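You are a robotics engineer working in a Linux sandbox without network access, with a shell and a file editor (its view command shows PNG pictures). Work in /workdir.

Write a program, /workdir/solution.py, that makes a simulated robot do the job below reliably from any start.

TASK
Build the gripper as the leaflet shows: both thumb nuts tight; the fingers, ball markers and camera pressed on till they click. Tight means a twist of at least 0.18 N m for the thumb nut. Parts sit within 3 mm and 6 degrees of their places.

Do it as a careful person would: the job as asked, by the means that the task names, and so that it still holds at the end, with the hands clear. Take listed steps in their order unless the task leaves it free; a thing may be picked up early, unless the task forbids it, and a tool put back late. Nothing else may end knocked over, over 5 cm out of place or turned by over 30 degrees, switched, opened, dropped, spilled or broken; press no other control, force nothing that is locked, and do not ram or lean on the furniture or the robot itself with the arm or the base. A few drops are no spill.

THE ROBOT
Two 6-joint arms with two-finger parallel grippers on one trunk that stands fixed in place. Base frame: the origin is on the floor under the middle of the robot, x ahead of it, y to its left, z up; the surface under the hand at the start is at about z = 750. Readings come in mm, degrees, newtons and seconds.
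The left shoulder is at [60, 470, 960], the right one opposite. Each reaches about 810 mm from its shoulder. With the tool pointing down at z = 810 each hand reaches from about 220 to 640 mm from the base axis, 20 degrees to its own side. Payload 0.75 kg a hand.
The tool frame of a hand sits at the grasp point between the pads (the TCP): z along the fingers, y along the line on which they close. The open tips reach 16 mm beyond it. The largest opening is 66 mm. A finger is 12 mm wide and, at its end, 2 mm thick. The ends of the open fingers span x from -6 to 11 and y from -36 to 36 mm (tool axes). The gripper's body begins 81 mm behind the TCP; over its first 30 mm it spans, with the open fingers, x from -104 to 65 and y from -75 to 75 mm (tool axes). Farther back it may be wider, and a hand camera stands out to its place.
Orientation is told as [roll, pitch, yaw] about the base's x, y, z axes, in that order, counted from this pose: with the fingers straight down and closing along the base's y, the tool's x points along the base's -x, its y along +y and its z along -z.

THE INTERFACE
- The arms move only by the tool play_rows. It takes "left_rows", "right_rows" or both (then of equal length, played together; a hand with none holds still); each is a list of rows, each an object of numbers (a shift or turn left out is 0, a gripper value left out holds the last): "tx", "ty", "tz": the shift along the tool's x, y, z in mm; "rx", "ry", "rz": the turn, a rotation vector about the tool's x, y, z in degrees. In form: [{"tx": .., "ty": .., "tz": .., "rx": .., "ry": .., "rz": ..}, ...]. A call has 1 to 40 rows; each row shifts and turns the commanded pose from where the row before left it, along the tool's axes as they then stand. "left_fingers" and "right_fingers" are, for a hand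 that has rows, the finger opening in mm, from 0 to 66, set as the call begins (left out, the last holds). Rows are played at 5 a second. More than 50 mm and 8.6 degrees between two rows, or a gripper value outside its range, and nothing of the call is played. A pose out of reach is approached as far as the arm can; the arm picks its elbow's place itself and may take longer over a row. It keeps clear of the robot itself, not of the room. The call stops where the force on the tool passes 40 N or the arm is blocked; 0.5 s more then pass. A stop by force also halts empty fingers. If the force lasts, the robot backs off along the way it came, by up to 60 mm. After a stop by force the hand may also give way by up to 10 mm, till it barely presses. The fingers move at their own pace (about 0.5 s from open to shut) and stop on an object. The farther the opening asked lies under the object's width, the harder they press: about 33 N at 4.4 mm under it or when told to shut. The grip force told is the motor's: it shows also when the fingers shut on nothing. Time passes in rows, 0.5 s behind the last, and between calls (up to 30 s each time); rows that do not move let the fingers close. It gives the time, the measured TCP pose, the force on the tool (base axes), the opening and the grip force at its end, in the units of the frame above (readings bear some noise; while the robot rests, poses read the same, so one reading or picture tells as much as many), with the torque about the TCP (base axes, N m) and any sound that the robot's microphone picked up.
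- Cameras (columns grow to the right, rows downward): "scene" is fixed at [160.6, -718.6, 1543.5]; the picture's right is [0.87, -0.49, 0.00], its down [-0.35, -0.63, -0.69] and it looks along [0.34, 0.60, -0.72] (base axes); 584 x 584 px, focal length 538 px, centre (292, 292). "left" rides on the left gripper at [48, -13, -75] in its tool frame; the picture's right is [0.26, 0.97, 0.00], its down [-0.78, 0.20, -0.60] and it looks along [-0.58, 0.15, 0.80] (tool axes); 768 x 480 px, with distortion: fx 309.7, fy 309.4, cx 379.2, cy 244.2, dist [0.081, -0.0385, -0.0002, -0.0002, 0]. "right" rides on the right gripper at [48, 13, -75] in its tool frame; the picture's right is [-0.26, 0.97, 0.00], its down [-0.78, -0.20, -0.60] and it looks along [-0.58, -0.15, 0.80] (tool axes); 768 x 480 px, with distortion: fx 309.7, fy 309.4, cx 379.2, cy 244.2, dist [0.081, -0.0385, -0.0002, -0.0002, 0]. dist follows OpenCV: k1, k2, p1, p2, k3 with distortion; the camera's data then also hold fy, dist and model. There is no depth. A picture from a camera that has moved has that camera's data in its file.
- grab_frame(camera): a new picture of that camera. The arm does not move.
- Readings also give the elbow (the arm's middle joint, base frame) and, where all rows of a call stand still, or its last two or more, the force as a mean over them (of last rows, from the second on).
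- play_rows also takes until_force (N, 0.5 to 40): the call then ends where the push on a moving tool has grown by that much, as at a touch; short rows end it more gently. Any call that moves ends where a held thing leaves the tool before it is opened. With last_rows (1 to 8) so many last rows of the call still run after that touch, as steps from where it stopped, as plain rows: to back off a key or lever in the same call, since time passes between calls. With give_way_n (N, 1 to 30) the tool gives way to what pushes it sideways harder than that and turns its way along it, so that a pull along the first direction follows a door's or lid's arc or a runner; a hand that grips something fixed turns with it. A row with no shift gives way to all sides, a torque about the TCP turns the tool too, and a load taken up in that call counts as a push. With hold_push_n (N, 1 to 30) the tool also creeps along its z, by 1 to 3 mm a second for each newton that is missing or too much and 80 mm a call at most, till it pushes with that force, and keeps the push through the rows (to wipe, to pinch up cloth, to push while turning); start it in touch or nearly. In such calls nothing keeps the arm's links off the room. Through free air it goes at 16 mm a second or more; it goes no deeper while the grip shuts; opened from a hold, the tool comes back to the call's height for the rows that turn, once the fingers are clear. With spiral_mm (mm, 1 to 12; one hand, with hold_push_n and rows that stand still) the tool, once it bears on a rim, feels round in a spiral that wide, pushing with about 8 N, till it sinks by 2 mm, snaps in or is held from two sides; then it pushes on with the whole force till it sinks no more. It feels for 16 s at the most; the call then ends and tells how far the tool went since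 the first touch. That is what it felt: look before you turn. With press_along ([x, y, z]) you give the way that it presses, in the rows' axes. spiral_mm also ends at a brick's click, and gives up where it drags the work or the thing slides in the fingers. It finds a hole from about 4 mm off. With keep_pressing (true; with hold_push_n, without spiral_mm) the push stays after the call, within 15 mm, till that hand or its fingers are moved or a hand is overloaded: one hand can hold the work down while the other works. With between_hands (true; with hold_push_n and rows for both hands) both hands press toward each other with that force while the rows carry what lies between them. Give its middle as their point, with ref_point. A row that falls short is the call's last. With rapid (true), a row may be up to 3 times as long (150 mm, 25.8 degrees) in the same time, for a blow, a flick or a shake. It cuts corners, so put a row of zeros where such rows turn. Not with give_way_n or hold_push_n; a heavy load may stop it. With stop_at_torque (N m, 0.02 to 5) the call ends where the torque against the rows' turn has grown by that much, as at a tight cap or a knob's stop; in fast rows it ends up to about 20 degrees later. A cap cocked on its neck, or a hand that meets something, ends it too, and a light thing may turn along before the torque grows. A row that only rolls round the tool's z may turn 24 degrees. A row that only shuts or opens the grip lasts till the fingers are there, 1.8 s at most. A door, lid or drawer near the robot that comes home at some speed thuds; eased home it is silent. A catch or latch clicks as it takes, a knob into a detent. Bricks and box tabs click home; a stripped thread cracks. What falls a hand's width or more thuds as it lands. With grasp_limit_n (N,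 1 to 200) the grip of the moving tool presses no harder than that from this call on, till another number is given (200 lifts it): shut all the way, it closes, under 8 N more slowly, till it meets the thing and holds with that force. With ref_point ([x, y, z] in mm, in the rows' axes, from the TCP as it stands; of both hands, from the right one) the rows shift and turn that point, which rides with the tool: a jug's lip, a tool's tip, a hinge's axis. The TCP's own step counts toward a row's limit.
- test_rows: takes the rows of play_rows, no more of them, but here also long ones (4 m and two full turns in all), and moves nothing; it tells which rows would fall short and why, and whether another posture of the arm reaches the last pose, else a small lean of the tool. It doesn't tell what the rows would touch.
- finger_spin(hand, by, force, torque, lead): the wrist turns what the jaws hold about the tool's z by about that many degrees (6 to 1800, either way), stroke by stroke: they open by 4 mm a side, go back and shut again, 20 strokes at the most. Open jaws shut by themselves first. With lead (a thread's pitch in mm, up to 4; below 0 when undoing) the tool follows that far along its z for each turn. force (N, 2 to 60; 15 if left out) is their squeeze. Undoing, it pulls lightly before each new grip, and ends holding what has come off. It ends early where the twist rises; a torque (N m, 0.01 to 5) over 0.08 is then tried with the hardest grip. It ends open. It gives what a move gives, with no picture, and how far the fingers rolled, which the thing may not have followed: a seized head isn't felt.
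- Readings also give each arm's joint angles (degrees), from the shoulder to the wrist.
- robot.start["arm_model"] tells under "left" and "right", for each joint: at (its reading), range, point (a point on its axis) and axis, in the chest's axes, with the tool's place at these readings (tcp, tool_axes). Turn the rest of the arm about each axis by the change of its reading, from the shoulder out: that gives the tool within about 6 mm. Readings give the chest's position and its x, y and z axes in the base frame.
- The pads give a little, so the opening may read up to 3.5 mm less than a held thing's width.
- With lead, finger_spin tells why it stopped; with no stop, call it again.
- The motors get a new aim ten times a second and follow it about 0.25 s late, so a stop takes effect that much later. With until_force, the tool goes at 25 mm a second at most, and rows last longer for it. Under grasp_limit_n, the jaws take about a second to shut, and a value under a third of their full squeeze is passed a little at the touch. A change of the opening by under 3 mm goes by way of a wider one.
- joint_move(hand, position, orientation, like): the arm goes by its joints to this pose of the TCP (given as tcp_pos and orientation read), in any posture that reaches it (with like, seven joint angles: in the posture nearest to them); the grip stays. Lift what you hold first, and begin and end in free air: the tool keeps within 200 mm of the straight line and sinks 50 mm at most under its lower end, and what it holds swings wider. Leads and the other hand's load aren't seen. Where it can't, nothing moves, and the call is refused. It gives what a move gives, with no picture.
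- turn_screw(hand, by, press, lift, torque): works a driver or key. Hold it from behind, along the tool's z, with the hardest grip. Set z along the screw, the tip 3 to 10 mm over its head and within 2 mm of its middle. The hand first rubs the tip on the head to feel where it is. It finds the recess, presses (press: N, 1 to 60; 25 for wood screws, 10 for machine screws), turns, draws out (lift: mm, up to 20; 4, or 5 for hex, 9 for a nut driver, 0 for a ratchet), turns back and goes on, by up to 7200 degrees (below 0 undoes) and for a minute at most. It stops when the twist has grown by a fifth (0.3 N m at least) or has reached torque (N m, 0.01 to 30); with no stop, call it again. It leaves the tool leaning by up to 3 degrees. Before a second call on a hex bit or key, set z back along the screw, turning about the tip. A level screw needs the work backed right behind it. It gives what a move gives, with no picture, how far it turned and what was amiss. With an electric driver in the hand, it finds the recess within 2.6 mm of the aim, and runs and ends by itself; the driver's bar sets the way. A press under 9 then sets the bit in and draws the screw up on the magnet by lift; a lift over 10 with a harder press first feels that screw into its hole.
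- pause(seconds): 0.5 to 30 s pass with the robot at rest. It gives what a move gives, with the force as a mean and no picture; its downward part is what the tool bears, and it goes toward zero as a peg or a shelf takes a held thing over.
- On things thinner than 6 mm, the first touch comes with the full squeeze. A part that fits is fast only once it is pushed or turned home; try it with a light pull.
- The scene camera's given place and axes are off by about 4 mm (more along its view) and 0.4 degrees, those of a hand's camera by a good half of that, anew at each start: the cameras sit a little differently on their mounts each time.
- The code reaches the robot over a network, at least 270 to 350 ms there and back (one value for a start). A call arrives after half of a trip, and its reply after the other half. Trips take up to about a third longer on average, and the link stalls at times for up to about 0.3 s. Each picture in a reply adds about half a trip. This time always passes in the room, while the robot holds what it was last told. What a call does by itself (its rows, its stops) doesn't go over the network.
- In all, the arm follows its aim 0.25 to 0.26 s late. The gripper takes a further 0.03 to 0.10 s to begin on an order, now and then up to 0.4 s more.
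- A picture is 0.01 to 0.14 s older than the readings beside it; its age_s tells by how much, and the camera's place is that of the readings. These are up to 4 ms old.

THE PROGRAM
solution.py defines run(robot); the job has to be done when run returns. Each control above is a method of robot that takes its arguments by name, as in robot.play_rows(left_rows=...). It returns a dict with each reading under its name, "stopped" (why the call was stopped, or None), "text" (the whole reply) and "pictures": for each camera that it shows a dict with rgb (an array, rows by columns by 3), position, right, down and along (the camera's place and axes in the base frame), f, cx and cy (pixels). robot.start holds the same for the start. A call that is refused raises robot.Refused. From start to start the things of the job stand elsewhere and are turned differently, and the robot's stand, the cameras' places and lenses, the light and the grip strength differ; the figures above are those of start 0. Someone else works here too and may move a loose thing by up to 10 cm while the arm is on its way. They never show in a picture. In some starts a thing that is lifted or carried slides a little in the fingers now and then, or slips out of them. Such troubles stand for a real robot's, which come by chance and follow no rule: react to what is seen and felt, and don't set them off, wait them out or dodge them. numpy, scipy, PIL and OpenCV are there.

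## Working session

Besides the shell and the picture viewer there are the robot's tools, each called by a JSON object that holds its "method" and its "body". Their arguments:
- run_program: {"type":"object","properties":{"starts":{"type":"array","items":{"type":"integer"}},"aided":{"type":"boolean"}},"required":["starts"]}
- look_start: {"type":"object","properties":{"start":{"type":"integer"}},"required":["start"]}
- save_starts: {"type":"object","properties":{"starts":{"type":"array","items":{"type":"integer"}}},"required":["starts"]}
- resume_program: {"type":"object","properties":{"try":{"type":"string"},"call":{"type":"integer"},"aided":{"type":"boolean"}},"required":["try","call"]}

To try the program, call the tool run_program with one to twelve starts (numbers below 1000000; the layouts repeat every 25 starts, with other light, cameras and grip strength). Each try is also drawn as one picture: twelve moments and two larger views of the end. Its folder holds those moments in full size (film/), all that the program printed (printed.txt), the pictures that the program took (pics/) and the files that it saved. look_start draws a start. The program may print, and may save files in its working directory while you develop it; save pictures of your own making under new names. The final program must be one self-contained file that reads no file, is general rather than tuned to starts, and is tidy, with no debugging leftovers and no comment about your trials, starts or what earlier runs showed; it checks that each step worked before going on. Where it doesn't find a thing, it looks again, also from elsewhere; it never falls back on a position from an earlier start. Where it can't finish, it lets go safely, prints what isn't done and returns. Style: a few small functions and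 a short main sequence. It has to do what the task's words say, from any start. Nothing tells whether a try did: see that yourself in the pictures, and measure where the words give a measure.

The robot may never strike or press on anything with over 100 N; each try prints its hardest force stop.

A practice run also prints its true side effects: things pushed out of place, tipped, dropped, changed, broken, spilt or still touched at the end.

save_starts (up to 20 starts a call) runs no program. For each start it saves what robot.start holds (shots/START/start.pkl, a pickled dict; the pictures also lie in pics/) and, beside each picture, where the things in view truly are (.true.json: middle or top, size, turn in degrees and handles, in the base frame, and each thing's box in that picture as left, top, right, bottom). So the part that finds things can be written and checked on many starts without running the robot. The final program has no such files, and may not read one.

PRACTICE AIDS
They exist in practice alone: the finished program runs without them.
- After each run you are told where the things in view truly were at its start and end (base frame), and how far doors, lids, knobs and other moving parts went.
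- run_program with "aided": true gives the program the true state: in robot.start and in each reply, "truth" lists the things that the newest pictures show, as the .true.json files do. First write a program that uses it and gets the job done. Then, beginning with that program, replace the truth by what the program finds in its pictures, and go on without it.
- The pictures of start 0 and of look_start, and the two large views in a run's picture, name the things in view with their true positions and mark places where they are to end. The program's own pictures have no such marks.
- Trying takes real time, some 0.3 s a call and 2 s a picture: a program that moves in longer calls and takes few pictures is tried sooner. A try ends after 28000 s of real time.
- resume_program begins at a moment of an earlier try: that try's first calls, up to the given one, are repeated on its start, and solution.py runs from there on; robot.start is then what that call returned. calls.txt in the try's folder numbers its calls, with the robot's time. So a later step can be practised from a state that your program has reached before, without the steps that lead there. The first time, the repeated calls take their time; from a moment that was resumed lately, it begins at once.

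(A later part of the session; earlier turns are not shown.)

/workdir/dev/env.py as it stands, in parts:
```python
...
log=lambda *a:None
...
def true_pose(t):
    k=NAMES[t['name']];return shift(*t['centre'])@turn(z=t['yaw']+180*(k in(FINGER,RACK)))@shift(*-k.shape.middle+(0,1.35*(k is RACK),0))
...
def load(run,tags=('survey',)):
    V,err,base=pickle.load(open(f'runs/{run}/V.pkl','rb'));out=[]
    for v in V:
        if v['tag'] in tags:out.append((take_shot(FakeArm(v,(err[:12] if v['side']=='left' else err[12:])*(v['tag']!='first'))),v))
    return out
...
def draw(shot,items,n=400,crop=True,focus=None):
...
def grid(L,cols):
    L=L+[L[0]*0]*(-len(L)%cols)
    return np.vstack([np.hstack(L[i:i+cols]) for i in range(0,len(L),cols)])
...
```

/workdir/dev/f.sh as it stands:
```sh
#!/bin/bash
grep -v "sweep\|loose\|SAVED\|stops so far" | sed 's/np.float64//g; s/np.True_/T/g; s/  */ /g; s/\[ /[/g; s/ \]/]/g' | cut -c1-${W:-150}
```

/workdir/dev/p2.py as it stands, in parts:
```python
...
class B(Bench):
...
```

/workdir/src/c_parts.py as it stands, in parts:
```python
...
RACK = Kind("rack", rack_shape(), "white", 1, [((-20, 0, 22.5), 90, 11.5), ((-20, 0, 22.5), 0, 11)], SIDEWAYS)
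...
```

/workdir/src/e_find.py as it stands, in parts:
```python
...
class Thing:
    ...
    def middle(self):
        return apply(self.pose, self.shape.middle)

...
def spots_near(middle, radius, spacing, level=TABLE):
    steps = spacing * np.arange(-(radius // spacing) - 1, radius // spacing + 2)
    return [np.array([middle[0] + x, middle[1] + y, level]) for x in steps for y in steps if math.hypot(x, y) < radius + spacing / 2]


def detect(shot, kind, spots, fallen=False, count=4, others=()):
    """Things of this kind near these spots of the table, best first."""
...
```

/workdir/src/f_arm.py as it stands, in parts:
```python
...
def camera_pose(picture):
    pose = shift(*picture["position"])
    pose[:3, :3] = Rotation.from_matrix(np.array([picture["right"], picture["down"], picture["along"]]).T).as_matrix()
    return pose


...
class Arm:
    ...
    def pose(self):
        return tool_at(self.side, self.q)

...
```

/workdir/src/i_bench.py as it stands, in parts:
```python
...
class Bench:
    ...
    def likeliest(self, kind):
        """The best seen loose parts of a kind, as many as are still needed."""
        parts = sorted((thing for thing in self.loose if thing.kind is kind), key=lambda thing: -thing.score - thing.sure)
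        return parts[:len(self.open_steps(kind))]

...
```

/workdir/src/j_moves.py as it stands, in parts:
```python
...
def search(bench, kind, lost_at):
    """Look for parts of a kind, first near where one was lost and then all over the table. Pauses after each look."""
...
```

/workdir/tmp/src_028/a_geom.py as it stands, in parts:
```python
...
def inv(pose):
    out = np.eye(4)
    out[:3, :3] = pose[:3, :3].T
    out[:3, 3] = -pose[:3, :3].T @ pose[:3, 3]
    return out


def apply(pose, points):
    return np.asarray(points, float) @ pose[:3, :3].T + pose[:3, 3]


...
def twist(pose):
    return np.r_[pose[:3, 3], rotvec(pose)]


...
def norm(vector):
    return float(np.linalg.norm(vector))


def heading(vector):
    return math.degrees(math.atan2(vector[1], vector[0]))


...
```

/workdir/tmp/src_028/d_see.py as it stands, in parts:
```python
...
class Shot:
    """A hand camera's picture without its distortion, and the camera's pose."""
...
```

View /workdir/runs/029_start406/film.png

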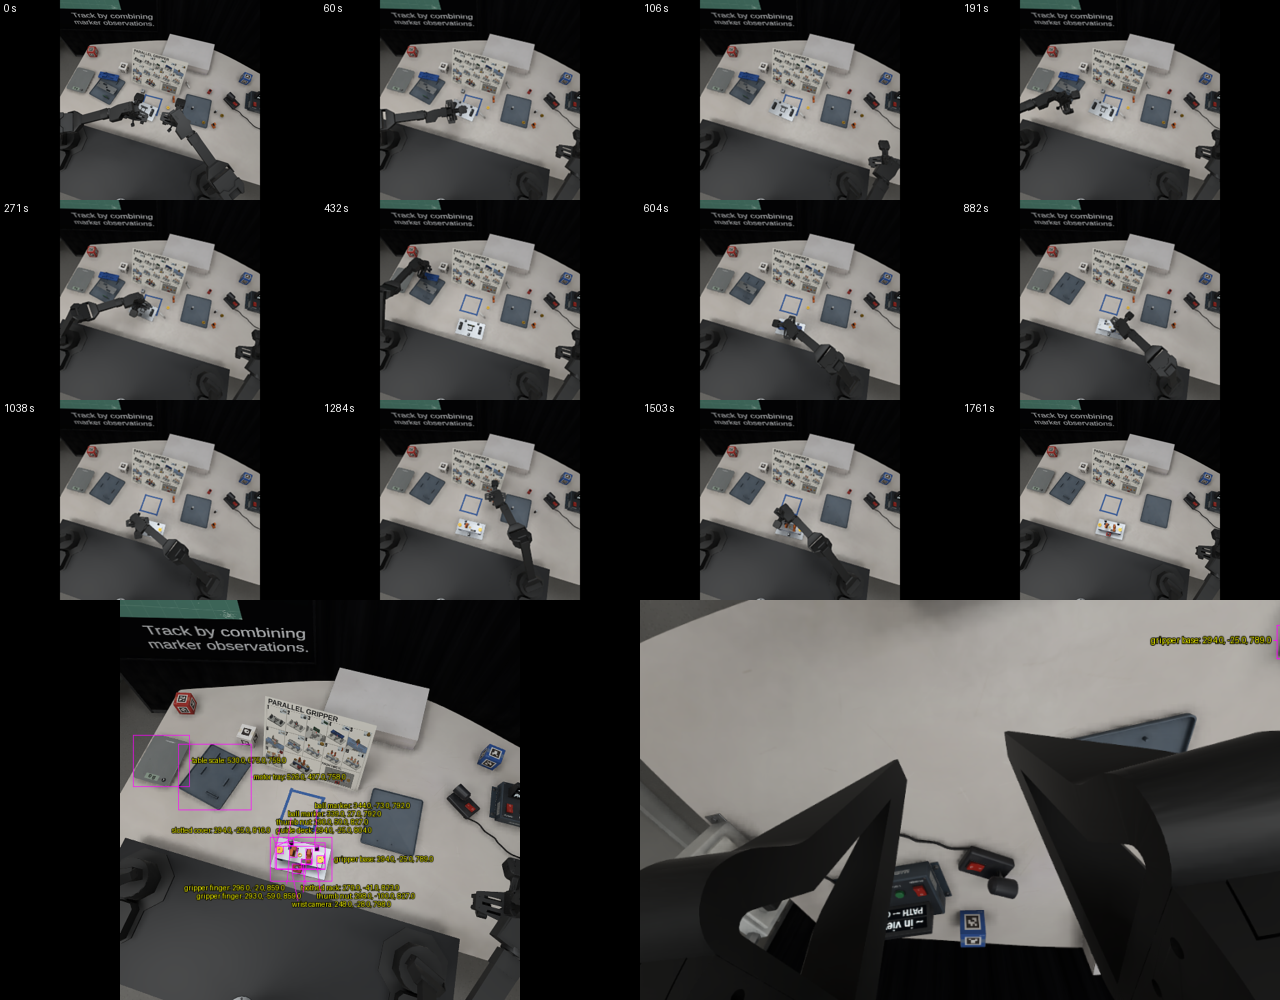

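```bash
cd /workdir; cp solution.py tmp/solution_029.py; cp -r src tmp/src_029; ls runs/029_start404 runs/029_start404/film; ls runs/029_start404/pics | wc -l;  ls runs/029_start404/pics | tail -5; tail -3 runs/029_start404/calls.txt; cat runs/029_start404/pics/$(ls runs/029_start404/pics | grep json | tail -1) | head -c 700; ls start0 start0/pics; cat start0/pics/000_scene.true.json | head -c 1500
```

```text
runs/029_start404:
calls.txt
film
film.png
pics
printed.txt
solution.py

runs/029_start404/film:
00_0s.png
01_38s.png
02_94s.png
03_162s.png
04_239s.png
05_339s.png
06_470s.png
07_663s.png
08_865s.png
09_1065s.png
10_1243s.png
11_1388s.png
406
609_left.png
611_left.json
611_left.png
615_left.json
615_left.png
565 1379.7 s joint_move
566 1386.2 s play_rows
567 1387.8 s play_rows
{"position": [504.5, 89.1, 842.0], "right": [0.2527, 0.9618, -0.1055], "down": [0.3536, 0.0097, 0.9353], "along": [0.9006, -0.2736, -0.3377], "f": 309.7, "cx": 379.2, "cy": 244.2, "fy": 309.4, "dist": [0.081, -0.0385, -0.0002, -0.0002, 0], "model": "radial", "age_s": 0.105}start0:
pics

start0/pics:
000_left.json
000_left.png
000_right.json
000_right.png
000_scene.json
000_scene.pngcat: start0/pics/000_scene.true.json: No such file or directory
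```

```bash
cd /workdir && ls tmp/*.png | head -40; ls notes* NOTES* 2>/dev/null; cat > tmp/v404.py <<'E'
import cv2,glob,json,numpy as np,sys
fs=sorted(glob.glob('runs/029_start404/pics/*.png'))
out=[]
for f in fs:
    j=json.load(open(f[:-3]+'json'));n=int(f.split('/')[-1][:3])
    if n>=int(sys.argv[1]):print(n,f[-9:-4][0],np.round(j['position']).astype(int).tolist(),end='; ')
E
python tmp/v404.py 250
```

```text
tmp/a.png
tmp/b.png
tmp/c_base.png
tmp/c_board.png
tmp/c_camera.png
tmp/c_cover.png
tmp/c_deck.png
tmp/c_finger.png
tmp/c_hand.png
tmp/c_marker.png
tmp/c_motor.png
tmp/c_nut.png
tmp/c_pinion.png
tmp/c_rack.png
tmp/l1.png
tmp/l2.png
tmp/m1.png
tmp/m2.png
tmp/m3.png
tmp/o.png
tmp/o_base.png
tmp/o_board.png
tmp/o_camera.png
tmp/o_cover.png
tmp/o_deck.png
tmp/o_finger.png
tmp/o_marker.png
tmp/o_motor.png
tmp/o_nut.png
tmp/o_pinion.png
tmp/o_rack.png
tmp/scenes0.png
tmp/scenes1.png
tmp/scenes2.png
252 r [580, -230, 884]; 255 r [671, -248, 923]; 259 r [692, -228, 891]; 263 r [700, -218, 912]; 267 r [334, -223, 895]; 275 r [283, -265, 921]; 278 r [284, -264, 876]; 282 r [282, -265, 902]; 285 r [272, -68, 932]; 288 r [271, -67, 921]; 290 r [271, -68, 912]; 292 r [271, -67, 908]; 296 r [270, -68, 972]; 299 r [700, -663, 953]; 302 r [466, -126, 935]; 305 r [717, -674, 948]; 308 _ [506, 98, 938]; 312 r [557, -76, 935]; 316 r [564, -68, 904]; 320 r [567, -56, 911]; 324 r [291, -66, 942]; 327 r [296, -66, 931]; 329 r [294, -65, 931]; 331 r [294, -63, 922]; 333 r [296, -64, 917]; 337 r [277, -62, 980]; 341 _ [484, 101, 882]; 346 _ [501, 96, 854]; 350 _ [516, 92, 864]; 352 _ [226, -16, 908]; 355 _ [227, -16, 895]; 357 _ [224, -15, 894]; 361 _ [225, -16, 886]; 363 _ [224, -14, 887]; 366 _ [223, -14, 887]; 369 _ [225, -16, 905]; 372 _ [225, -16, 892]; 375 _ [225, -16, 894];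 379 _ [223, -13, 886]; 381 _ [224, -15, 886]; 384 _ [223, -14, 886]; 387 _ [224, -14, 905]; 389 _ [224, -16, 893]; 393 _ [224, -16, 886]; 395 _ [223, -15, 886]; 397 _ [223, -14, 887]; 400 _ [224, -14, 904]; 402 _ [224, -15, 892]; 407 _ [222, -14, 885]; 409 _ [223, -14, 886]; 411 _ [223, -14, 886]; 414 _ [224, -14, 905]; 417 _ [224, -15, 892]; 421 _ [224, -14, 886]; 423 _ [223, -14, 886]; 425 _ [223, -14, 886]; 430 _ [512, 90, 844]; 438 _ [485, 100, 883]; 442 _ [500, 95, 853]; 446 _ [514, 91, 864]; 448 _ [224, -14, 906]; 451 _ [225, -14, 895]; 454 _ [223, -14, 894]; 458 _ [223, -14, 887]; 460 _ [222, -14, 888]; 462 _ [223, -14, 888]; 465 _ [224, -14, 906]; 468 _ [224, -15, 895]; 472 _ [224, -16, 887]; 474 _ [222, -14, 888]; 477 _ [223, -13, 888]; 480 _ [225, -15, 907]; 482 _ [223, -16, 895]; 486 _ [223, -16, 887]; 488 _ [222, -14, 888]; 490 _ [222, -14, 888]; 493 _ [223, -15, 905]; 495 _ [223, -15, 893]; 497 _ [222, -15, 892]; 501 _ [222, -14, 886]; 504 _ [222, -14, 887]; 506 _ [222, -14, 888]; 509 _ [223, -15, 905]; 511 _ [223, -15, 893]; 515 _ [222, -14, 886]; 517 _ [222, -15, 887]; 519 _ [222, -14, 888]; 523 _ [510, 89, 846]; 532 _ [485, 97, 881]; 536 _ [499, 93, 854]; 540 _ [511, 87, 865]; 542 _ [225, -15, 907]; 545 _ [224, -14, 894]; 549 _ [224, -13, 887]; 551 _ [223, -14, 888]; 553 _ [224, -13, 888]; 556 _ [224, -15, 906]; 559 _ [224, -15, 894]; 564 _ [223, -16, 887]; 566 _ [223, -14, 888]; 568 _ [223, -13, 888]; 571 _ [225, -16, 906]; 573 _ [223, -15, 893]; 577 _ [224, -15, 887]; 579 _ [223, -15, 887]; 581 _ [223, -14, 888]; 584 _ [224, -16, 906]; 586 _ [223, -15, 892]; 591 _ [224, -14, 887]; 593 _ [222, -15, 887]; 595 _ [223, -15, 887]; 598 _ [224, -15, 906]; 601 _ [224, -16, 894]; 603 _ [223, -15, 893]; 607 _ [224, -16, 886]; 609 _ [221, -14, 885]; 611 _ [220, -13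, 885]; 615 _ [504, 89, 842]; 
```

```bash
cd /workdir && python - <<'E'
import cv2,numpy as np
L=[]
for n in ('331_right','333_right','337_right','357_left','361_left','366_left','393_left','486_left','591_left'):
    im=cv2.imread(f'runs/029_start404/pics/{n}.png');im=(255*(im/255)**.75).astype('uint8')
    im=cv2.resize(im[20:340,170:600],(645,480),interpolation=cv2.INTER_CUBIC);cv2.putText(im,n,(5,25),0,.8,(0,255,0),2);L.append(im)
cv2.imwrite('tmp/a.png',np.vstack([np.hstack(L[i:i+3]) for i in (0,3,6)]))
E
```

```text
(no output)
```

View /workdir/tmp/a.png

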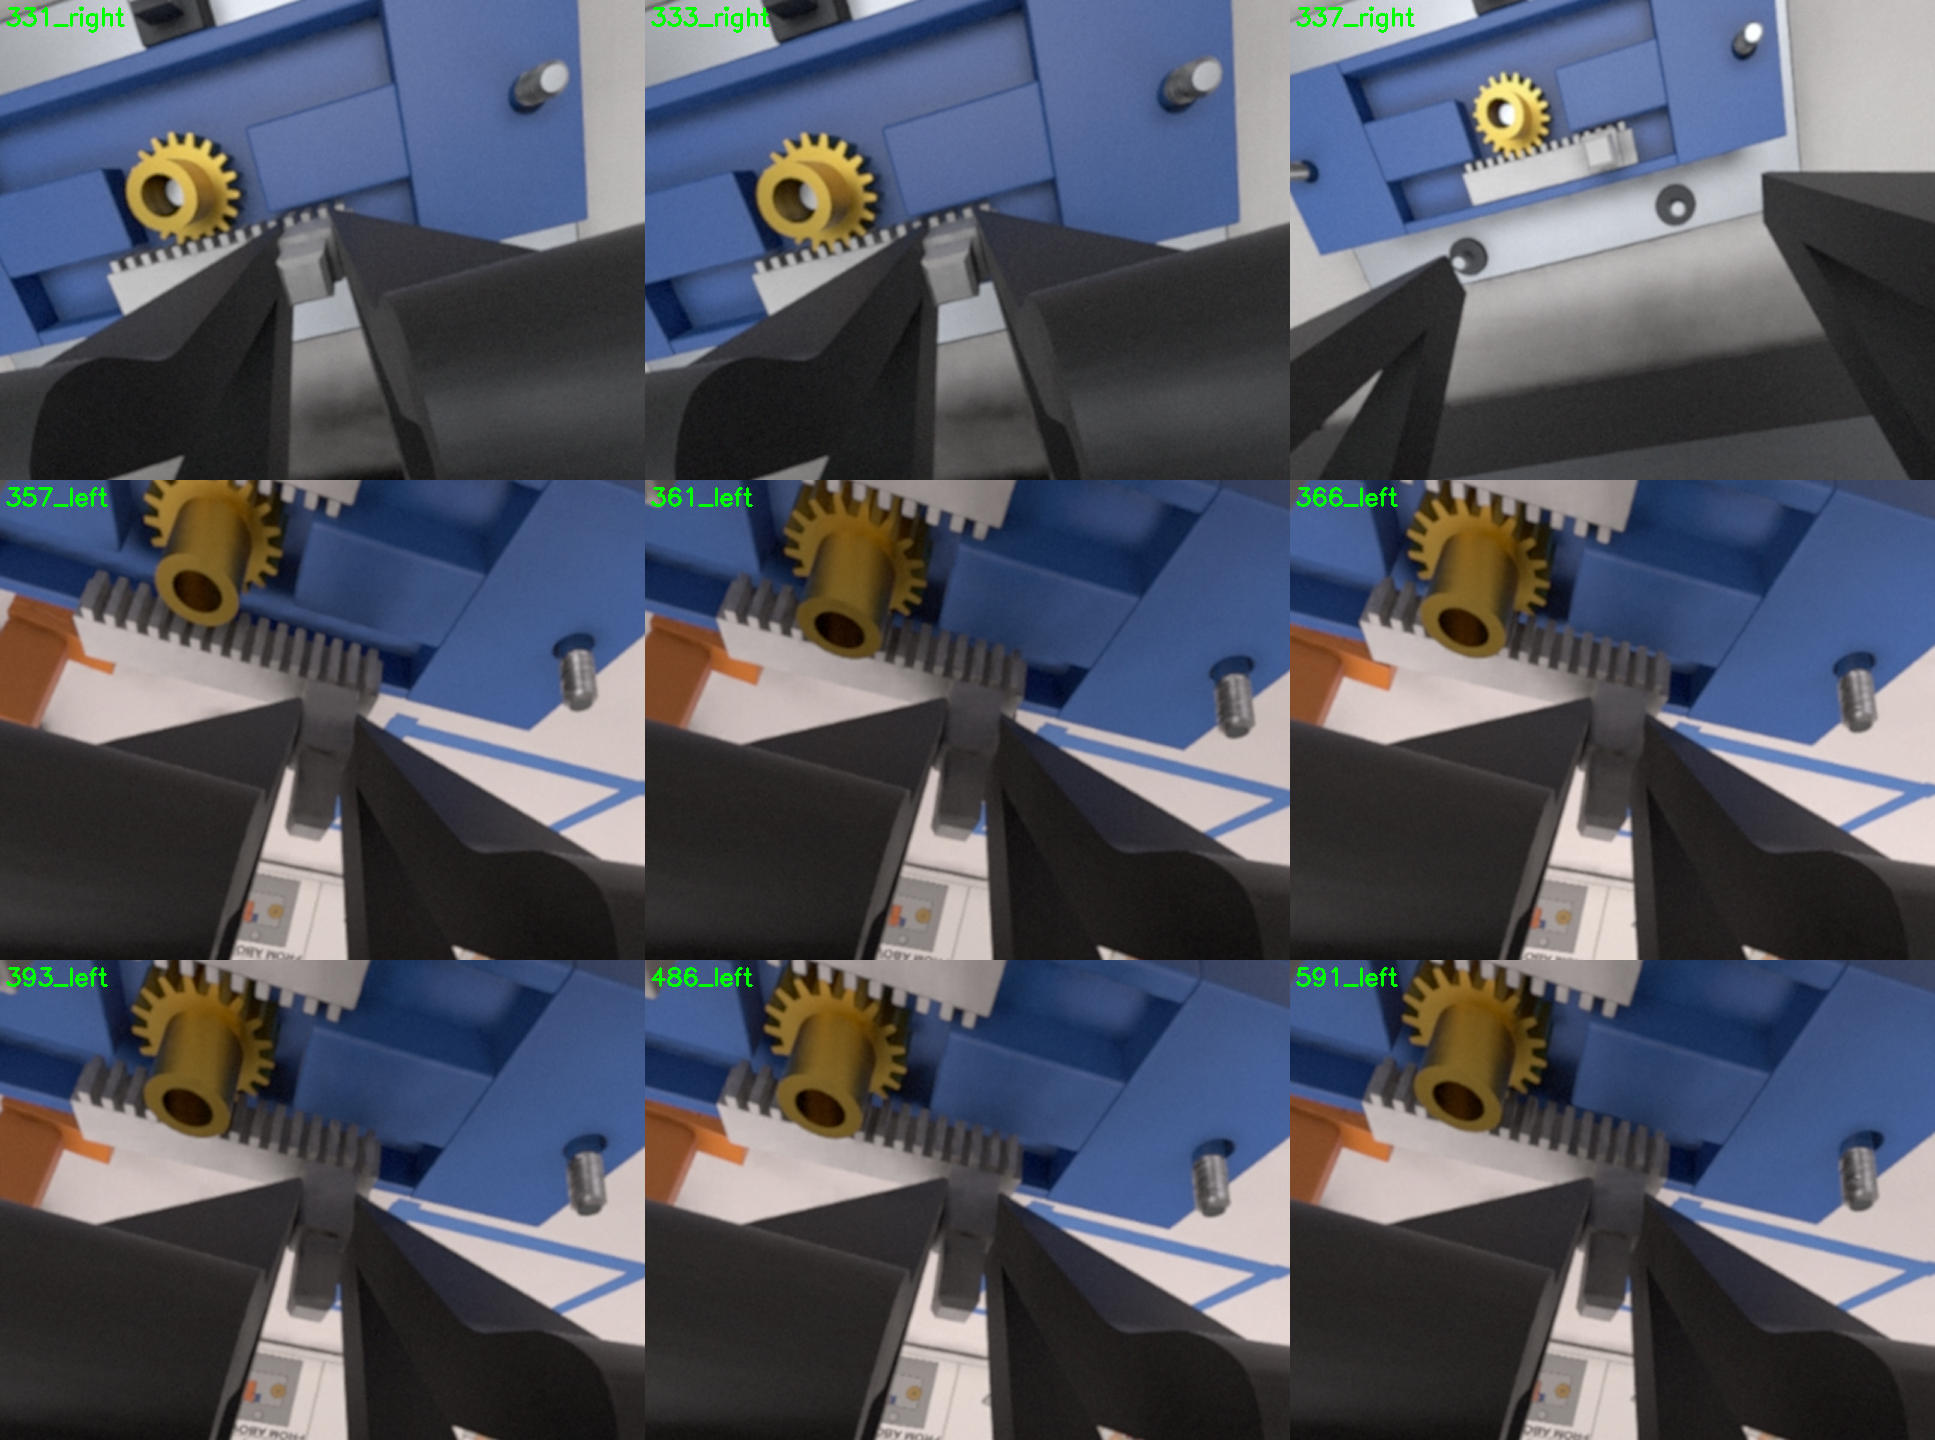

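View /workdir/tmp/l1.png

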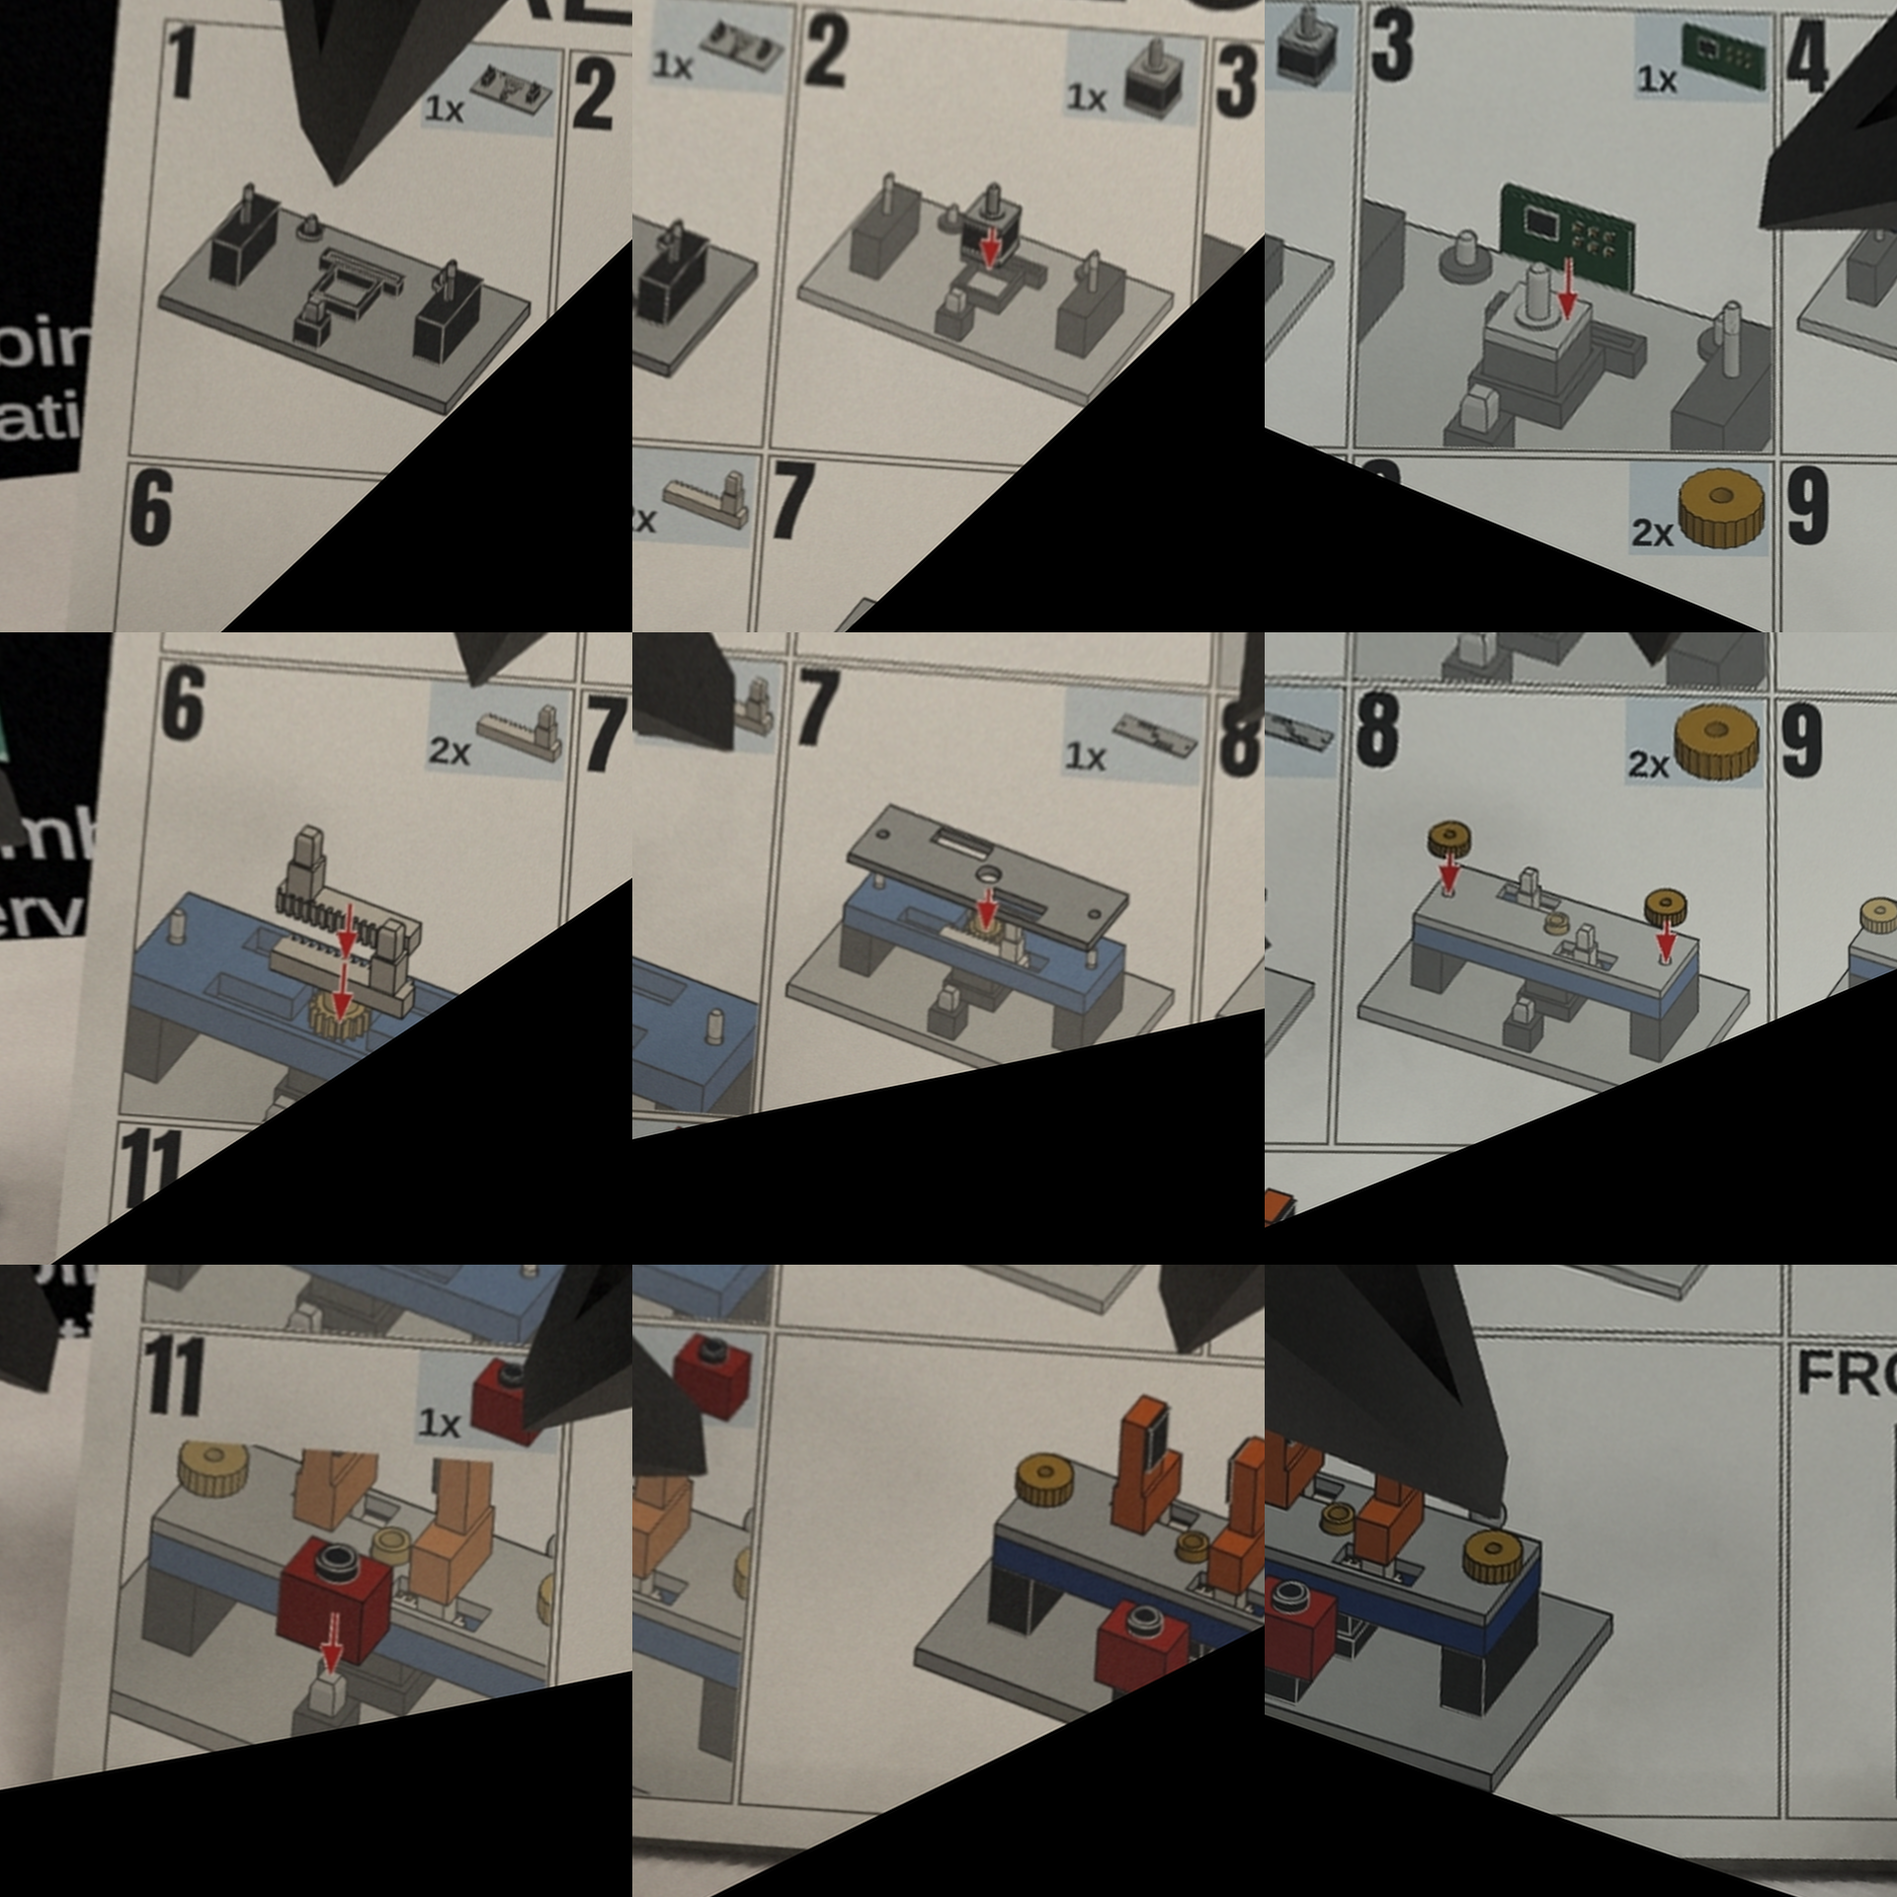

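```bash
cd /workdir && python - <<'E'
import glob,re
for r in sorted(glob.glob('runs/02[4-8]_start*')):
    try:t=open(r+'/log.txt').read()
    except:continue
    out=[]
    for k in (4,5):
        m=re.search(r'===== %d rack(.*?)(=====|$)'%k,t,re.S)
        if not m:continue
        s=m.group(1);seq=[]
        for l in s.splitlines():
            a=re.search(r' (peck|at|lowered|bear [\d.]+ [\d.]+) \[([^\]]*)\]',l)
            if a:
                v=[float(x) for x in a.group(2).split()]
                if a.group(1)!='at' and (v[2]>6.5 or a.group(1)!='lowered'):seq.append('%s(%.1f,%.1f,%.1f)'%(a.group(1)[0],v[0],v[1],v[2]))
        pl=re.findall(r"plans \[(.*)",s)
        out.append(' '.join(seq[:9]))
    if any(len(o)>20 or re.search(r',[789]\.\d\)',o) for o in out):print(r[5:8]+r[14:],' || '.join(out))
E
```

```text
02414 p(-0.3,0.9,10.3) p(-0.7,-1.4,9.0) p(-1.2,2.3,9.8) b(3.6,-1.7,3.0) || p(-3.2,0.8,3.6)
02416 p(-1.6,1.5,10.4) p(-0.6,-0.7,6.6) b(-0.4,-0.5,8.4) b(0.6,-0.7,8.9) p(-1.7,0.7,8.4) p(-0.6,-0.6,7.2) b(-0.1,-0.7,7.9) b(2.2,0.5,3.1) b(1.2,0.8,3.1) || p(1.7,2.1,5.0)
02418 p(0.5,1.9,4.5) || p(0.1,-1.0,9.0) p(-0.2,-0.0,3.9)
02421 p(0.5,-0.3,9.1) p(1.4,1.0,9.3) p(0.1,0.1,9.2) b(-1.6,1.3,5.0) || p(0.5,-1.1,4.0)
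0243 p(-0.2,-0.2,5.2) || p(1.9,1.2,8.6) p(-1.2,3.1,9.9) p(1.8,-2.4,10.1) b(0.8,1.6,4.3)
0244 p(1.1,-0.6,8.3) p(1.2,-0.2,8.2) p(0.3,0.7,8.1) b(-3.0,0.7,3.0) || p(1.2,-0.5,6.2)
0245 p(-1.3,-1.3,8.7) p(0.5,2.4,9.6) p(-1.6,-1.0,7.9) b(2.1,-0.8,4.9) || p(-0.2,0.8,4.2)
0246 p(-0.0,0.2,4.3) || p(-1.3,0.1,9.5) p(-1.0,0.5,8.0) p(0.9,-0.6,5.6)
0249 p(-0.7,0.8,8.1) p(-3.4,-0.6,8.1) p(5.0,0.7,2.5) b(0.1,-0.4,0.3) || p(-0.1,1.1,4.1)
025100 p(-1.1,0.1,8.9) p(2.3,-0.8,3.8) || p(1.0,0.9,5.5)
025101 p(1.8,-0.8,9.5) p(-3.8,2.1,1.9) || p(-0.7,0.3,8.0) p(0.3,0.5,5.2)
025107 p(-1.4,0.4,5.0) || p(1.3,1.3,10.6) p(0.4,0.6,8.6) p(-1.9,-0.9,3.9)
025111 p(-1.6,-1.9,10.8) p(3.0,1.2,5.4) || p(-0.9,0.8,3.4)
025112 p(1.1,0.2,2.9) || p(-0.2,-0.5,7.7) b(2.5,0.6,8.0) b(0.4,0.4,1.8) b(3.0,-0.3,-1.1)
025115 p(-0.8,0.9,4.9) || p(-0.6,1.1,9.5) p(1.5,-1.4,8.8) p(-2.5,-0.7,8.7) b(-0.1,0.0,9.3) b(0.6,-1.1,9.3) p(-1.8,1.4,9.4) p(2.4,-0.8,9.2) p(-3.1,-0.3,8.8) b(-0.4,-0.7,9.5)
025120 p(-0.5,-0.1,4.7) || p(0.3,-0.3,9.9) p(0.5,-0.1,9.8) p(-1.1,0.4,3.1)
025122 p(1.1,-0.9,4.2) || p(0.7,-0.5,9.3) p(0.6,0.8,6.3)
025123 p(-1.1,0.4,5.5) || p(-0.7,0.6,8.9) p(-0.5,0.7,8.7) p(-0.8,1.5,6.9)
026201 p(-0.1,1.4,5.6) || p(2.0,2.0,9.2) p(-1.2,0.8,3.5)
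026202 p(-1.1,0.5,8.4) p(1.4,-2.1,2.4) || p(1.8,-0.1,9.3) p(1.4,1.0,8.4) p(-0.4,-0.8,8.4) b(-0.5,-0.4,8.2) b(-3.0,1.2,2.0)
026205 p(-0.7,1.2,5.7) || p(0.7,-0.6,8.8) p(-0.1,1.3,6.7)
026206 p(0.1,-0.4,9.7) p(0.4,1.1,5.2) || p(-0.3,-0.9,9.1) p(0.3,0.7,4.2)
026207 p(-2.8,-0.1,9.6) p(2.5,0.1,4.4) || p(-0.1,0.8,5.3)
026212 p(0.4,-0.7,8.9) p(0.1,0.2,4.2) || p(1.6,0.3,7.6) l(1.6,0.1,6.6) b(1.2,0.0,6.6) b(2.3,-0.3,7.0) b(0.2,0.0,-0.4)
026216 p(-2.1,-0.9,8.6) p(4.4,-1.1,1.4) b(-0.3,-0.5,-0.6) || p(0.2,1.2,5.0)
026222 p(0.3,-0.1,9.2) p(0.8,1.3,5.7) || p(-0.5,0.4,7.9) b(-1.4,0.4,7.5) b(-1.1,-0.5,7.8) p(-1.1,-0.1,9.0) p(0.0,0.4,8.4) p(0.6,-0.7,5.2)
026223 p(0.8,-0.9,8.7) p(1.0,1.0,6.5) || p(-0.1,0.1,9.2) p(0.8,0.9,9.1) p(-1.5,-1.5,7.2) b(-2.0,-1.2,7.4) b(-1.6,-1.2,4.8)
028300 p(-1.4,-0.5,8.1) p(-1.2,1.6,10.0) p(1.0,-0.3,6.9) b(0.2,-1.5,4.4) b(2.9,-0.3,0.7) || p(-1.0,1.6,3.1)
028304 p(0.5,0.7,5.0) || p(1.6,0.8,9.3) p(0.4,0.5,9.6) p(-2.9,0.0,3.8)
028308 p(-1.2,-0.5,4.5) || p(0.7,-0.3,9.4) p(0.2,1.1,4.5)
028309 p(-2.5,-1.7,10.3) p(1.3,0.8,5.5) || p(0.9,1.1,4.2)
028310 p(-1.3,1.1,5.0) || p(1.7,-1.2,9.4) p(-2.1,0.6,3.3)
028313 p(-0.6,0.4,4.2) || p(-1.6,-1.5,10.0) p(-0.2,1.5,9.0) p(0.2,0.5,6.9) b(-0.6,-0.1,7.6) b(0.8,-0.6,8.1) p(-0.8,1.1,5.0)
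028315 p(-2.0,3.2,11.0) p(-0.5,-0.6,8.7) p(-0.9,-0.7,8.6) b(-0.4,0.3,9.5) b(1.9,1.1,7.1) || p(1.5,-0.3,8.9) p(-1.1,1.5,6.7)
028317 p(-0.5,1.2,4.5) || p(-1.2,0.7,8.9) p(1.3,-1.7,8.8) p(-1.2,2.1,10.9) b(1.4,-1.0,6.1)
028318 p(-0.8,1.5,5.3) || p(0.1,0.4,7.4) b(0.1,-0.5,8.1) b(0.4,-1.4,8.0) p(-0.1,-0.1,7.9) l(-1.1,0.9,7.4) b(-1.7,0.0,8.0) b(-1.5,-1.4,7.6) b(-0.9,-0.9,7.9) p(-0.4,-0.1,4.8)
028319 p(0.6,0.5,6.2) || p(-0.0,-0.0,9.1) p(-1.9,0.6,8.1) p(1.6,-0.7,8.2) b(0.1,-0.3,8.7) b(0.8,-0.4,9.0) p(-0.2,0.7,8.1) p(-0.8,-0.2,8.2) p(0.1,0.1,8.2) b(0.6,-0.2,8.4)
028320 p(2.6,1.2,9.6) p(-2.1,-0.9,8.1) p(1.4,0.1,7.6) b(-3.2,1.2,2.0) || p(-1.7,0.3,9.3) p(-1.0,0.4,8.3) p(1.3,0.7,8.5) b(0.9,-0.5,9.3) b(0.6,1.0,9.5) p(-1.3,-0.1,9.1) p(-0.3,-0.4,9.2) p(0.9,0.8,5.0)
028321 p(1.8,-0.0,9.4) p(-3.1,1.4,3.9) || p(-1.1,0.0,7.5) b(-0.9,-0.7,5.5) b(4.9,-0.5,0.8)
```

```bash
cd /workdir && cat > tmp/r1.py <<'E'
exec(open('/workdir/dev/env.py').read())
import re
for r in sorted(glob.glob('runs/02[568]_start*')):
    t=open(r+'/log.txt').read();marks={int(k):int(c) for c,k in re.findall(r'(\d+)\|\d+ ===== (\d+) ',t)}
    if 11 not in marks:continue
    fs=sorted(glob.glob(r+'/k/*.pkl'));row=[]
    for k in (5,6,7,9,10,11):
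        vals={}
        for f in [f for f in fs if int(f.split('/')[-1][:4])<=marks[k]+(12 if k>9 else 0)][::-1][:6]:
            T=pickle.load(open(f,'rb'))['truth'] or [];B=[x for x in T if x['name']=='gripper base']
            if not B:continue
            for x in T:
                if x['name']=='toothed rack':
                    p=apply(inv(true_pose(B[0])),np.array(x['centre']))
                    if abs(p[0])<40 and abs(p[1])<25 and p[2]<75:vals.setdefault(np.sign(p[1]),-np.sign(p[1])*p[0]-8)
            if len(vals)==2:break
        row.append(' '.join('%4.0f'%vals[s] if s in vals else '   .' for s in (1,-1)))
    print(r[5:8]+r[14:],' |'.join(row))
E
python tmp/r1.py; ls runs/025_start102 runs/026_start202 | grep state | tr '\n' ' '; grep -h "plans\|TROUBLE\|=====" runs/025_start102/log.txt runs/026_start202/log.txt | sed -n '/=== 4/,/=== 6/p' | dev/f.sh
```

```text
025100    .   -0 |  -0   -0 |  -0   -0 |  -0   -0 |  -0    2 |  -0    2
025102    0    . |   0    . |   0    . |   1    . |   1    . |   1    .
025107    1    . |   1   -3 |   2   -3 |   1   -2 |   2   -2 |   2   -1
025111   -1    . |  -1    0 |  -1    1 |  -2    0 |  -2    0 |  -2    0
025112    2    . |   2   -4 |   1   -3 |   2   -4 |   1    1 |   1    1
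025115    .    1 |  -1   -0 |  -1   -2 |  -0   -2 |  -0   -2 |  -0   -2
025117    2    . |   2   -0 |   2   -0 |   2   -0 |   2   -0 |  -0   -0
025119   -1    . |  -1   -0 |  -1   -0 |  -2    1 |  -2    1 |  -2    1
025120   -1    . |  -1    2 |  -1    1 |  -1    1 |   0    1 |   0    0
025122   -2    . |  -2    0 |  -2    0 |  -2    0 |  -2    0 |  -2    0
025123    1    . |   2   -0 |   0   -2 |   1   -2 |   1   -2 |  -0   -2
026201    0    . |   0    1 |   0    1 |   2   -1 |   2    0 |   3    0
026203    .   -0 |  -1   -0 |  -1    1 |  -1    1 |  -1    1 |  -1    1
026205   -1    . |  -1    2 |  -1    1 |  -0    2 |  -0    2 |  -0    2
026206    .   -1 |   1   -1 |   1   -1 |   4    0 |   3    0 |   3   -0
026207    0    . |   0   -1 |   0   -1 |   0   -1 |   1    0 |   1    2
026211    1    . |   1   -1 |   1   -1 |  -1    1 |   1    1 |   1    4
026212   -1    . |   0   -4 |   0   -4 |   0   -5 |   0   -5 |   0   -5
026214    .    0 |  -1    0 |  -1   -1 |   0   -1 |   0   -1 |   0   -1
026216    .    1 |  -0    1 |  -0   -0 |  -1   -3 |  -1    8 |  -2    9
026222    .    1 |   0    0 |   0    0 |   1    1 |   1   12 |   2   12
028300    .   -3 |  -0   -3 |  -0   -3 |   0   -3 |   0   -3 |  -1   -3
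028304   -0    . |  -0    1 |   1    1 |   0    0 |   0    1 |   0    2
028308    0    . |   0    0 |  -1    1 |  -1    1 |  -1    1 |  -1    1
028309    0    . |   1    1 |   0    3 |  -0    2 |  -6    2 |  -6    2
028310    1    . |   1   -1 |   1   -1 |   0   -1 |   0    0 |   1    0
028315    2    . |   2    2 |   1    2 |   1    2 |  -0    2 |  -0    3
028317    0    . |   0    0 |   2    0 |   2    0 |   2   -2 |   0   -2
028319    0    . |  -1    0 |   0    1 |   1    1 |   1    1 |   2    1
028320    .    1 |  -1    0 |  -1    0 |  -0    1 |   1    1 |   1    1
state_after0.pkl state_after1.pkl state_after10.pkl state_after11.pkl state_after12.pkl state_after13.pkl state_after2.pkl state_after3.pkl state_after4.pkl state_after5.pkl state_after6.pkl state_after7.pkl state_after8.pkl state_after9.pkl state_base.pkl state_survey.pkl state_after0.pkl state_after1.pkl state_after2.pkl state_after3.pkl state_after4.pkl state_after5.pkl state_base.pkl state_survey.pkl 240|572 ===== 4 rack wall 789
268|661 plans [((1.7), 4, 'right', 0, 11.5, 31.5, [574.0, -503.0, 766.0], T), ((1.7), 4, 'right', 0, 11.5, 31.5, [573.0, -503.0, 766.0], T)]
299|725 ===== 5 rack wall 975
299|725 plans [((1.7), 5, 'right', 0, 11.5, 31.5, [574.0, -503.0, 766.0], T)]
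301|732 TROUBLE rack it is not where it was
341|823 plans [((34.9), None, 'right', 110, 11, 31, [685.0, -240.0, 751.0], np.False_)]
354|866 TROUBLE rack the grasp missed
354|866 plans [((45.7), None, 'right', 120, 11, 31, [684.0, -240.0, 748.0], np.False_)]
374|914 plans [((24.9), None, 'right', 90, 11, 31, [297.0, -243.0, 756.0], np.False_)]
390|947 plans [((28.9), None, 'right', 90, 11, 31, [294.0, -244.0, 756.0], np.False_)]
395|956 TROUBLE rack it is not where it was
449|1112 plans [((30.1), None, 'right', 90, 11, 31, [296.0, -245.0, 753.0], np.False_)]
468|1156 plans [((32.9), None, 'right', 90, 11, 31, [294.0, -245.0, 756.0], np.False_)]
470|1160 TROUBLE rack it lies otherwise than it seemed
470|1160 ===== 6 cover wall 1452
247|589 ===== 4 rack wall 876
363|988 plans [((27.5), None, 'right', -110, 11, 31, [688.0, -242.0, 749.0], np.False_), ((1.7), 5, 'right', 0, 11.5, 31.5, [574.0, -504.0, 767.0], T)
388|1039 ===== 5 rack wall 1459
388|1039 plans [((27.5), None, 'right', -110, 11, 31, [688.0, -242.0, 749.0], np.False_)]
394|1054 TROUBLE rack it is not where it was
410|1090 plans [((35.5), None, 'right', -120, 11, 31, [687.0, -240.0, 750.0], np.False_)]
415|1104 TROUBLE rack it is not where it was
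441|1194 plans [((35.3), None, 'right', 110, 11, 31, [687.0, -240.0, 751.0], np.False_)]
452|1228 TROUBLE rack the grasp missed
452|1228 plans [((34.8), None, 'right', -120, 11, 31, [685.0, -240.0, 750.0], np.False_)]
471|1276 plans [((27.9), 4, 'right', -50, 11, 31, [320.0, -278.0, 756.0], np.False_), ((18.8), None, 'right', -60, 11, 31, [320.0, -278.0, 756.0], np.
488|1319 plans [((1.7), 4, 'right', 0, 11.5, 31.5, [296.0, -244.0, 771.0], T)]
520|1384 ===== 6 cover wall 1896
```

```bash
cd /workdir && cat > tmp/r2.py <<'E'
exec(open('/workdir/dev/p2.py').read().split('for r in sys.argv')[0])
b=B('runs/026_start202/state_after4.pkl')
print([(t.kind.name,t.middle.round().tolist(),round(t.score,2)) for t in b.loose if norm(t.middle-(690,-230,750))<160], twist(b.leaflet.pose))
th=b.likeliest(RACK)[0];print(th.pose.round(2))
fs=sorted(glob.glob('runs/029_start402/pics/*_right.png'))[-7:]
ims=[]
for f in fs[:6]:
    pic=json.load(open(f[:-3]+'json'));pic['rgb']=cv2.imread(f)[...,::-1].copy();sh=Shot(pic,camera_pose(pic))
    L=detect(sh,RACK,spots_near((690,-230),35,25),True,2)
    print(f[-13:],np.round(pic['position']),[(round(t.score,2),t.middle.round().tolist(),t.pose[2,:3].round(2).tolist(),round(heading(t.pose[:3,0]))) for t in L[:2]])
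    if L:ims.append(draw(sh,[(RACK.shape,L[0].pose)],400));pickle.dump(L[0].pose,open('tmp/rack402.pkl','wb'))
cv2.imwrite('tmp/a.png',grid(ims,3))
E
timeout 100 python tmp/r2.py
```

```text
[('camera', [541.0, -187.0, 768.0], np.float64(0.76)), ('finger', [775.0, -304.0, 779.0], np.float64(0.72)), ('rack', [688.0, -242.0, 749.0], np.float64(0.76))] [683.39  34.99 750.    49.34 -48.48 -79.12]
[[   0.24    0.13    0.96  668.09]
 [  -0.97   -0.05    0.24 -247.27]
 [   0.08   -0.99    0.11  746.63]
 [   0.      0.      0.      1.  ]]
342_right.png [ 559. -519.  884.] [(np.float64(0.72), [760.0, -148.0, 758.0], [-0.14, 0.99, -0.1], 149), (np.float64(0.65), [726.0, -199.0, 761.0], [-0.05, -0.99, 0.09], -79)]
347_right.png [ 557. -519.  893.] [(np.float64(0.72), [726.0, -149.0, 759.0], [-0.07, 0.99, -0.14], 138), (np.float64(0.61), [721.0, -205.0, 765.0], [-0.09, -0.99, 0.14], -79)]
349_right.png [306. -58. 933.] []
351_right.png [307. -58. 923.] []
353_right.png [307. -59. 912.] []
355_right.png [306. -57. 907.] []
```

View /workdir/tmp/a.png

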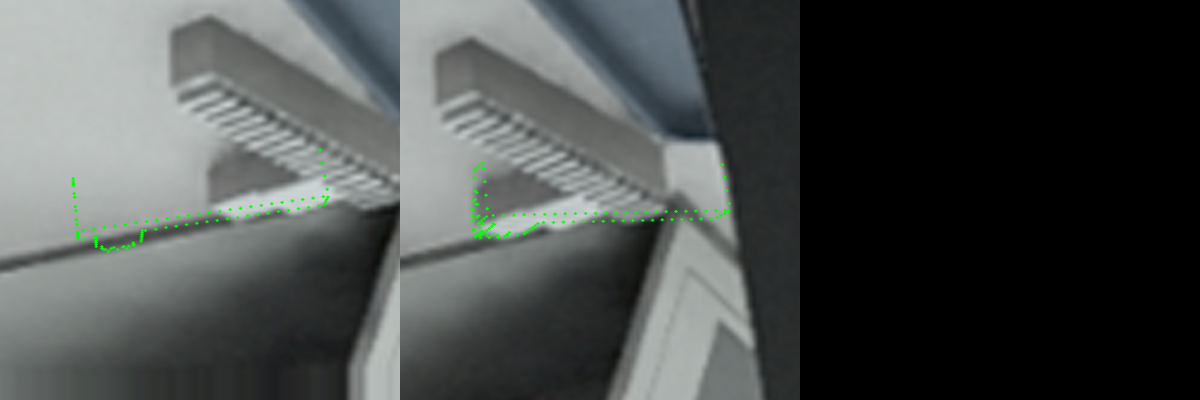

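```bash
cd /workdir && cat > tmp/r2.py <<'E'
exec(open('/workdir/dev/p2.py').read().split('for r in sys.argv')[0])
b=B('runs/026_start202/state_after4.pkl');th=b.likeliest(RACK)[0]
fs=sorted(glob.glob('runs/029_start402/pics/*_right.png'))
ims=[];P=[]
for f in fs:
    pic=json.load(open(f[:-3]+'json'))
    if norm(np.array(pic['position'])-(690,-230,760))>260 or int(f[-13:-10])<280:continue
    pic['rgb']=cv2.imread(f)[...,::-1].copy();sh=Shot(pic,camera_pose(pic))
    L=detect(sh,RACK,spots_near((690,-230),25,25),True,2)
    print(f[-13:],np.round(pic['position']),[(round(float(t.score),2),t.middle.round().tolist(),t.pose[2,:3].round(2).tolist(),round(heading(t.pose[:3,0]))) for t in L[:2]])
    if L:ims.append(draw(sh,[(RACK.shape,L[0].pose)],400));P.append(L[0].pose)
pickle.dump(P,open('tmp/rack402.pkl','wb'))
cv2.imwrite('tmp/a.png',grid(ims[-8:],4))
E
timeout 60 python tmp/r2.py
```

```text
282_right.png [ 571. -293.  921.] [(0.56, [695.0, -223.0, 756.0], [-0.09, -0.99, 0.11], -79)]
284_right.png [ 664. -304.  922.] [(0.57, [696.0, -223.0, 762.0], [-0.07, -0.99, 0.15], -78), (0.43, [679.0, -227.0, 771.0], [0.01, -0.0, 1.0], 105)]
```

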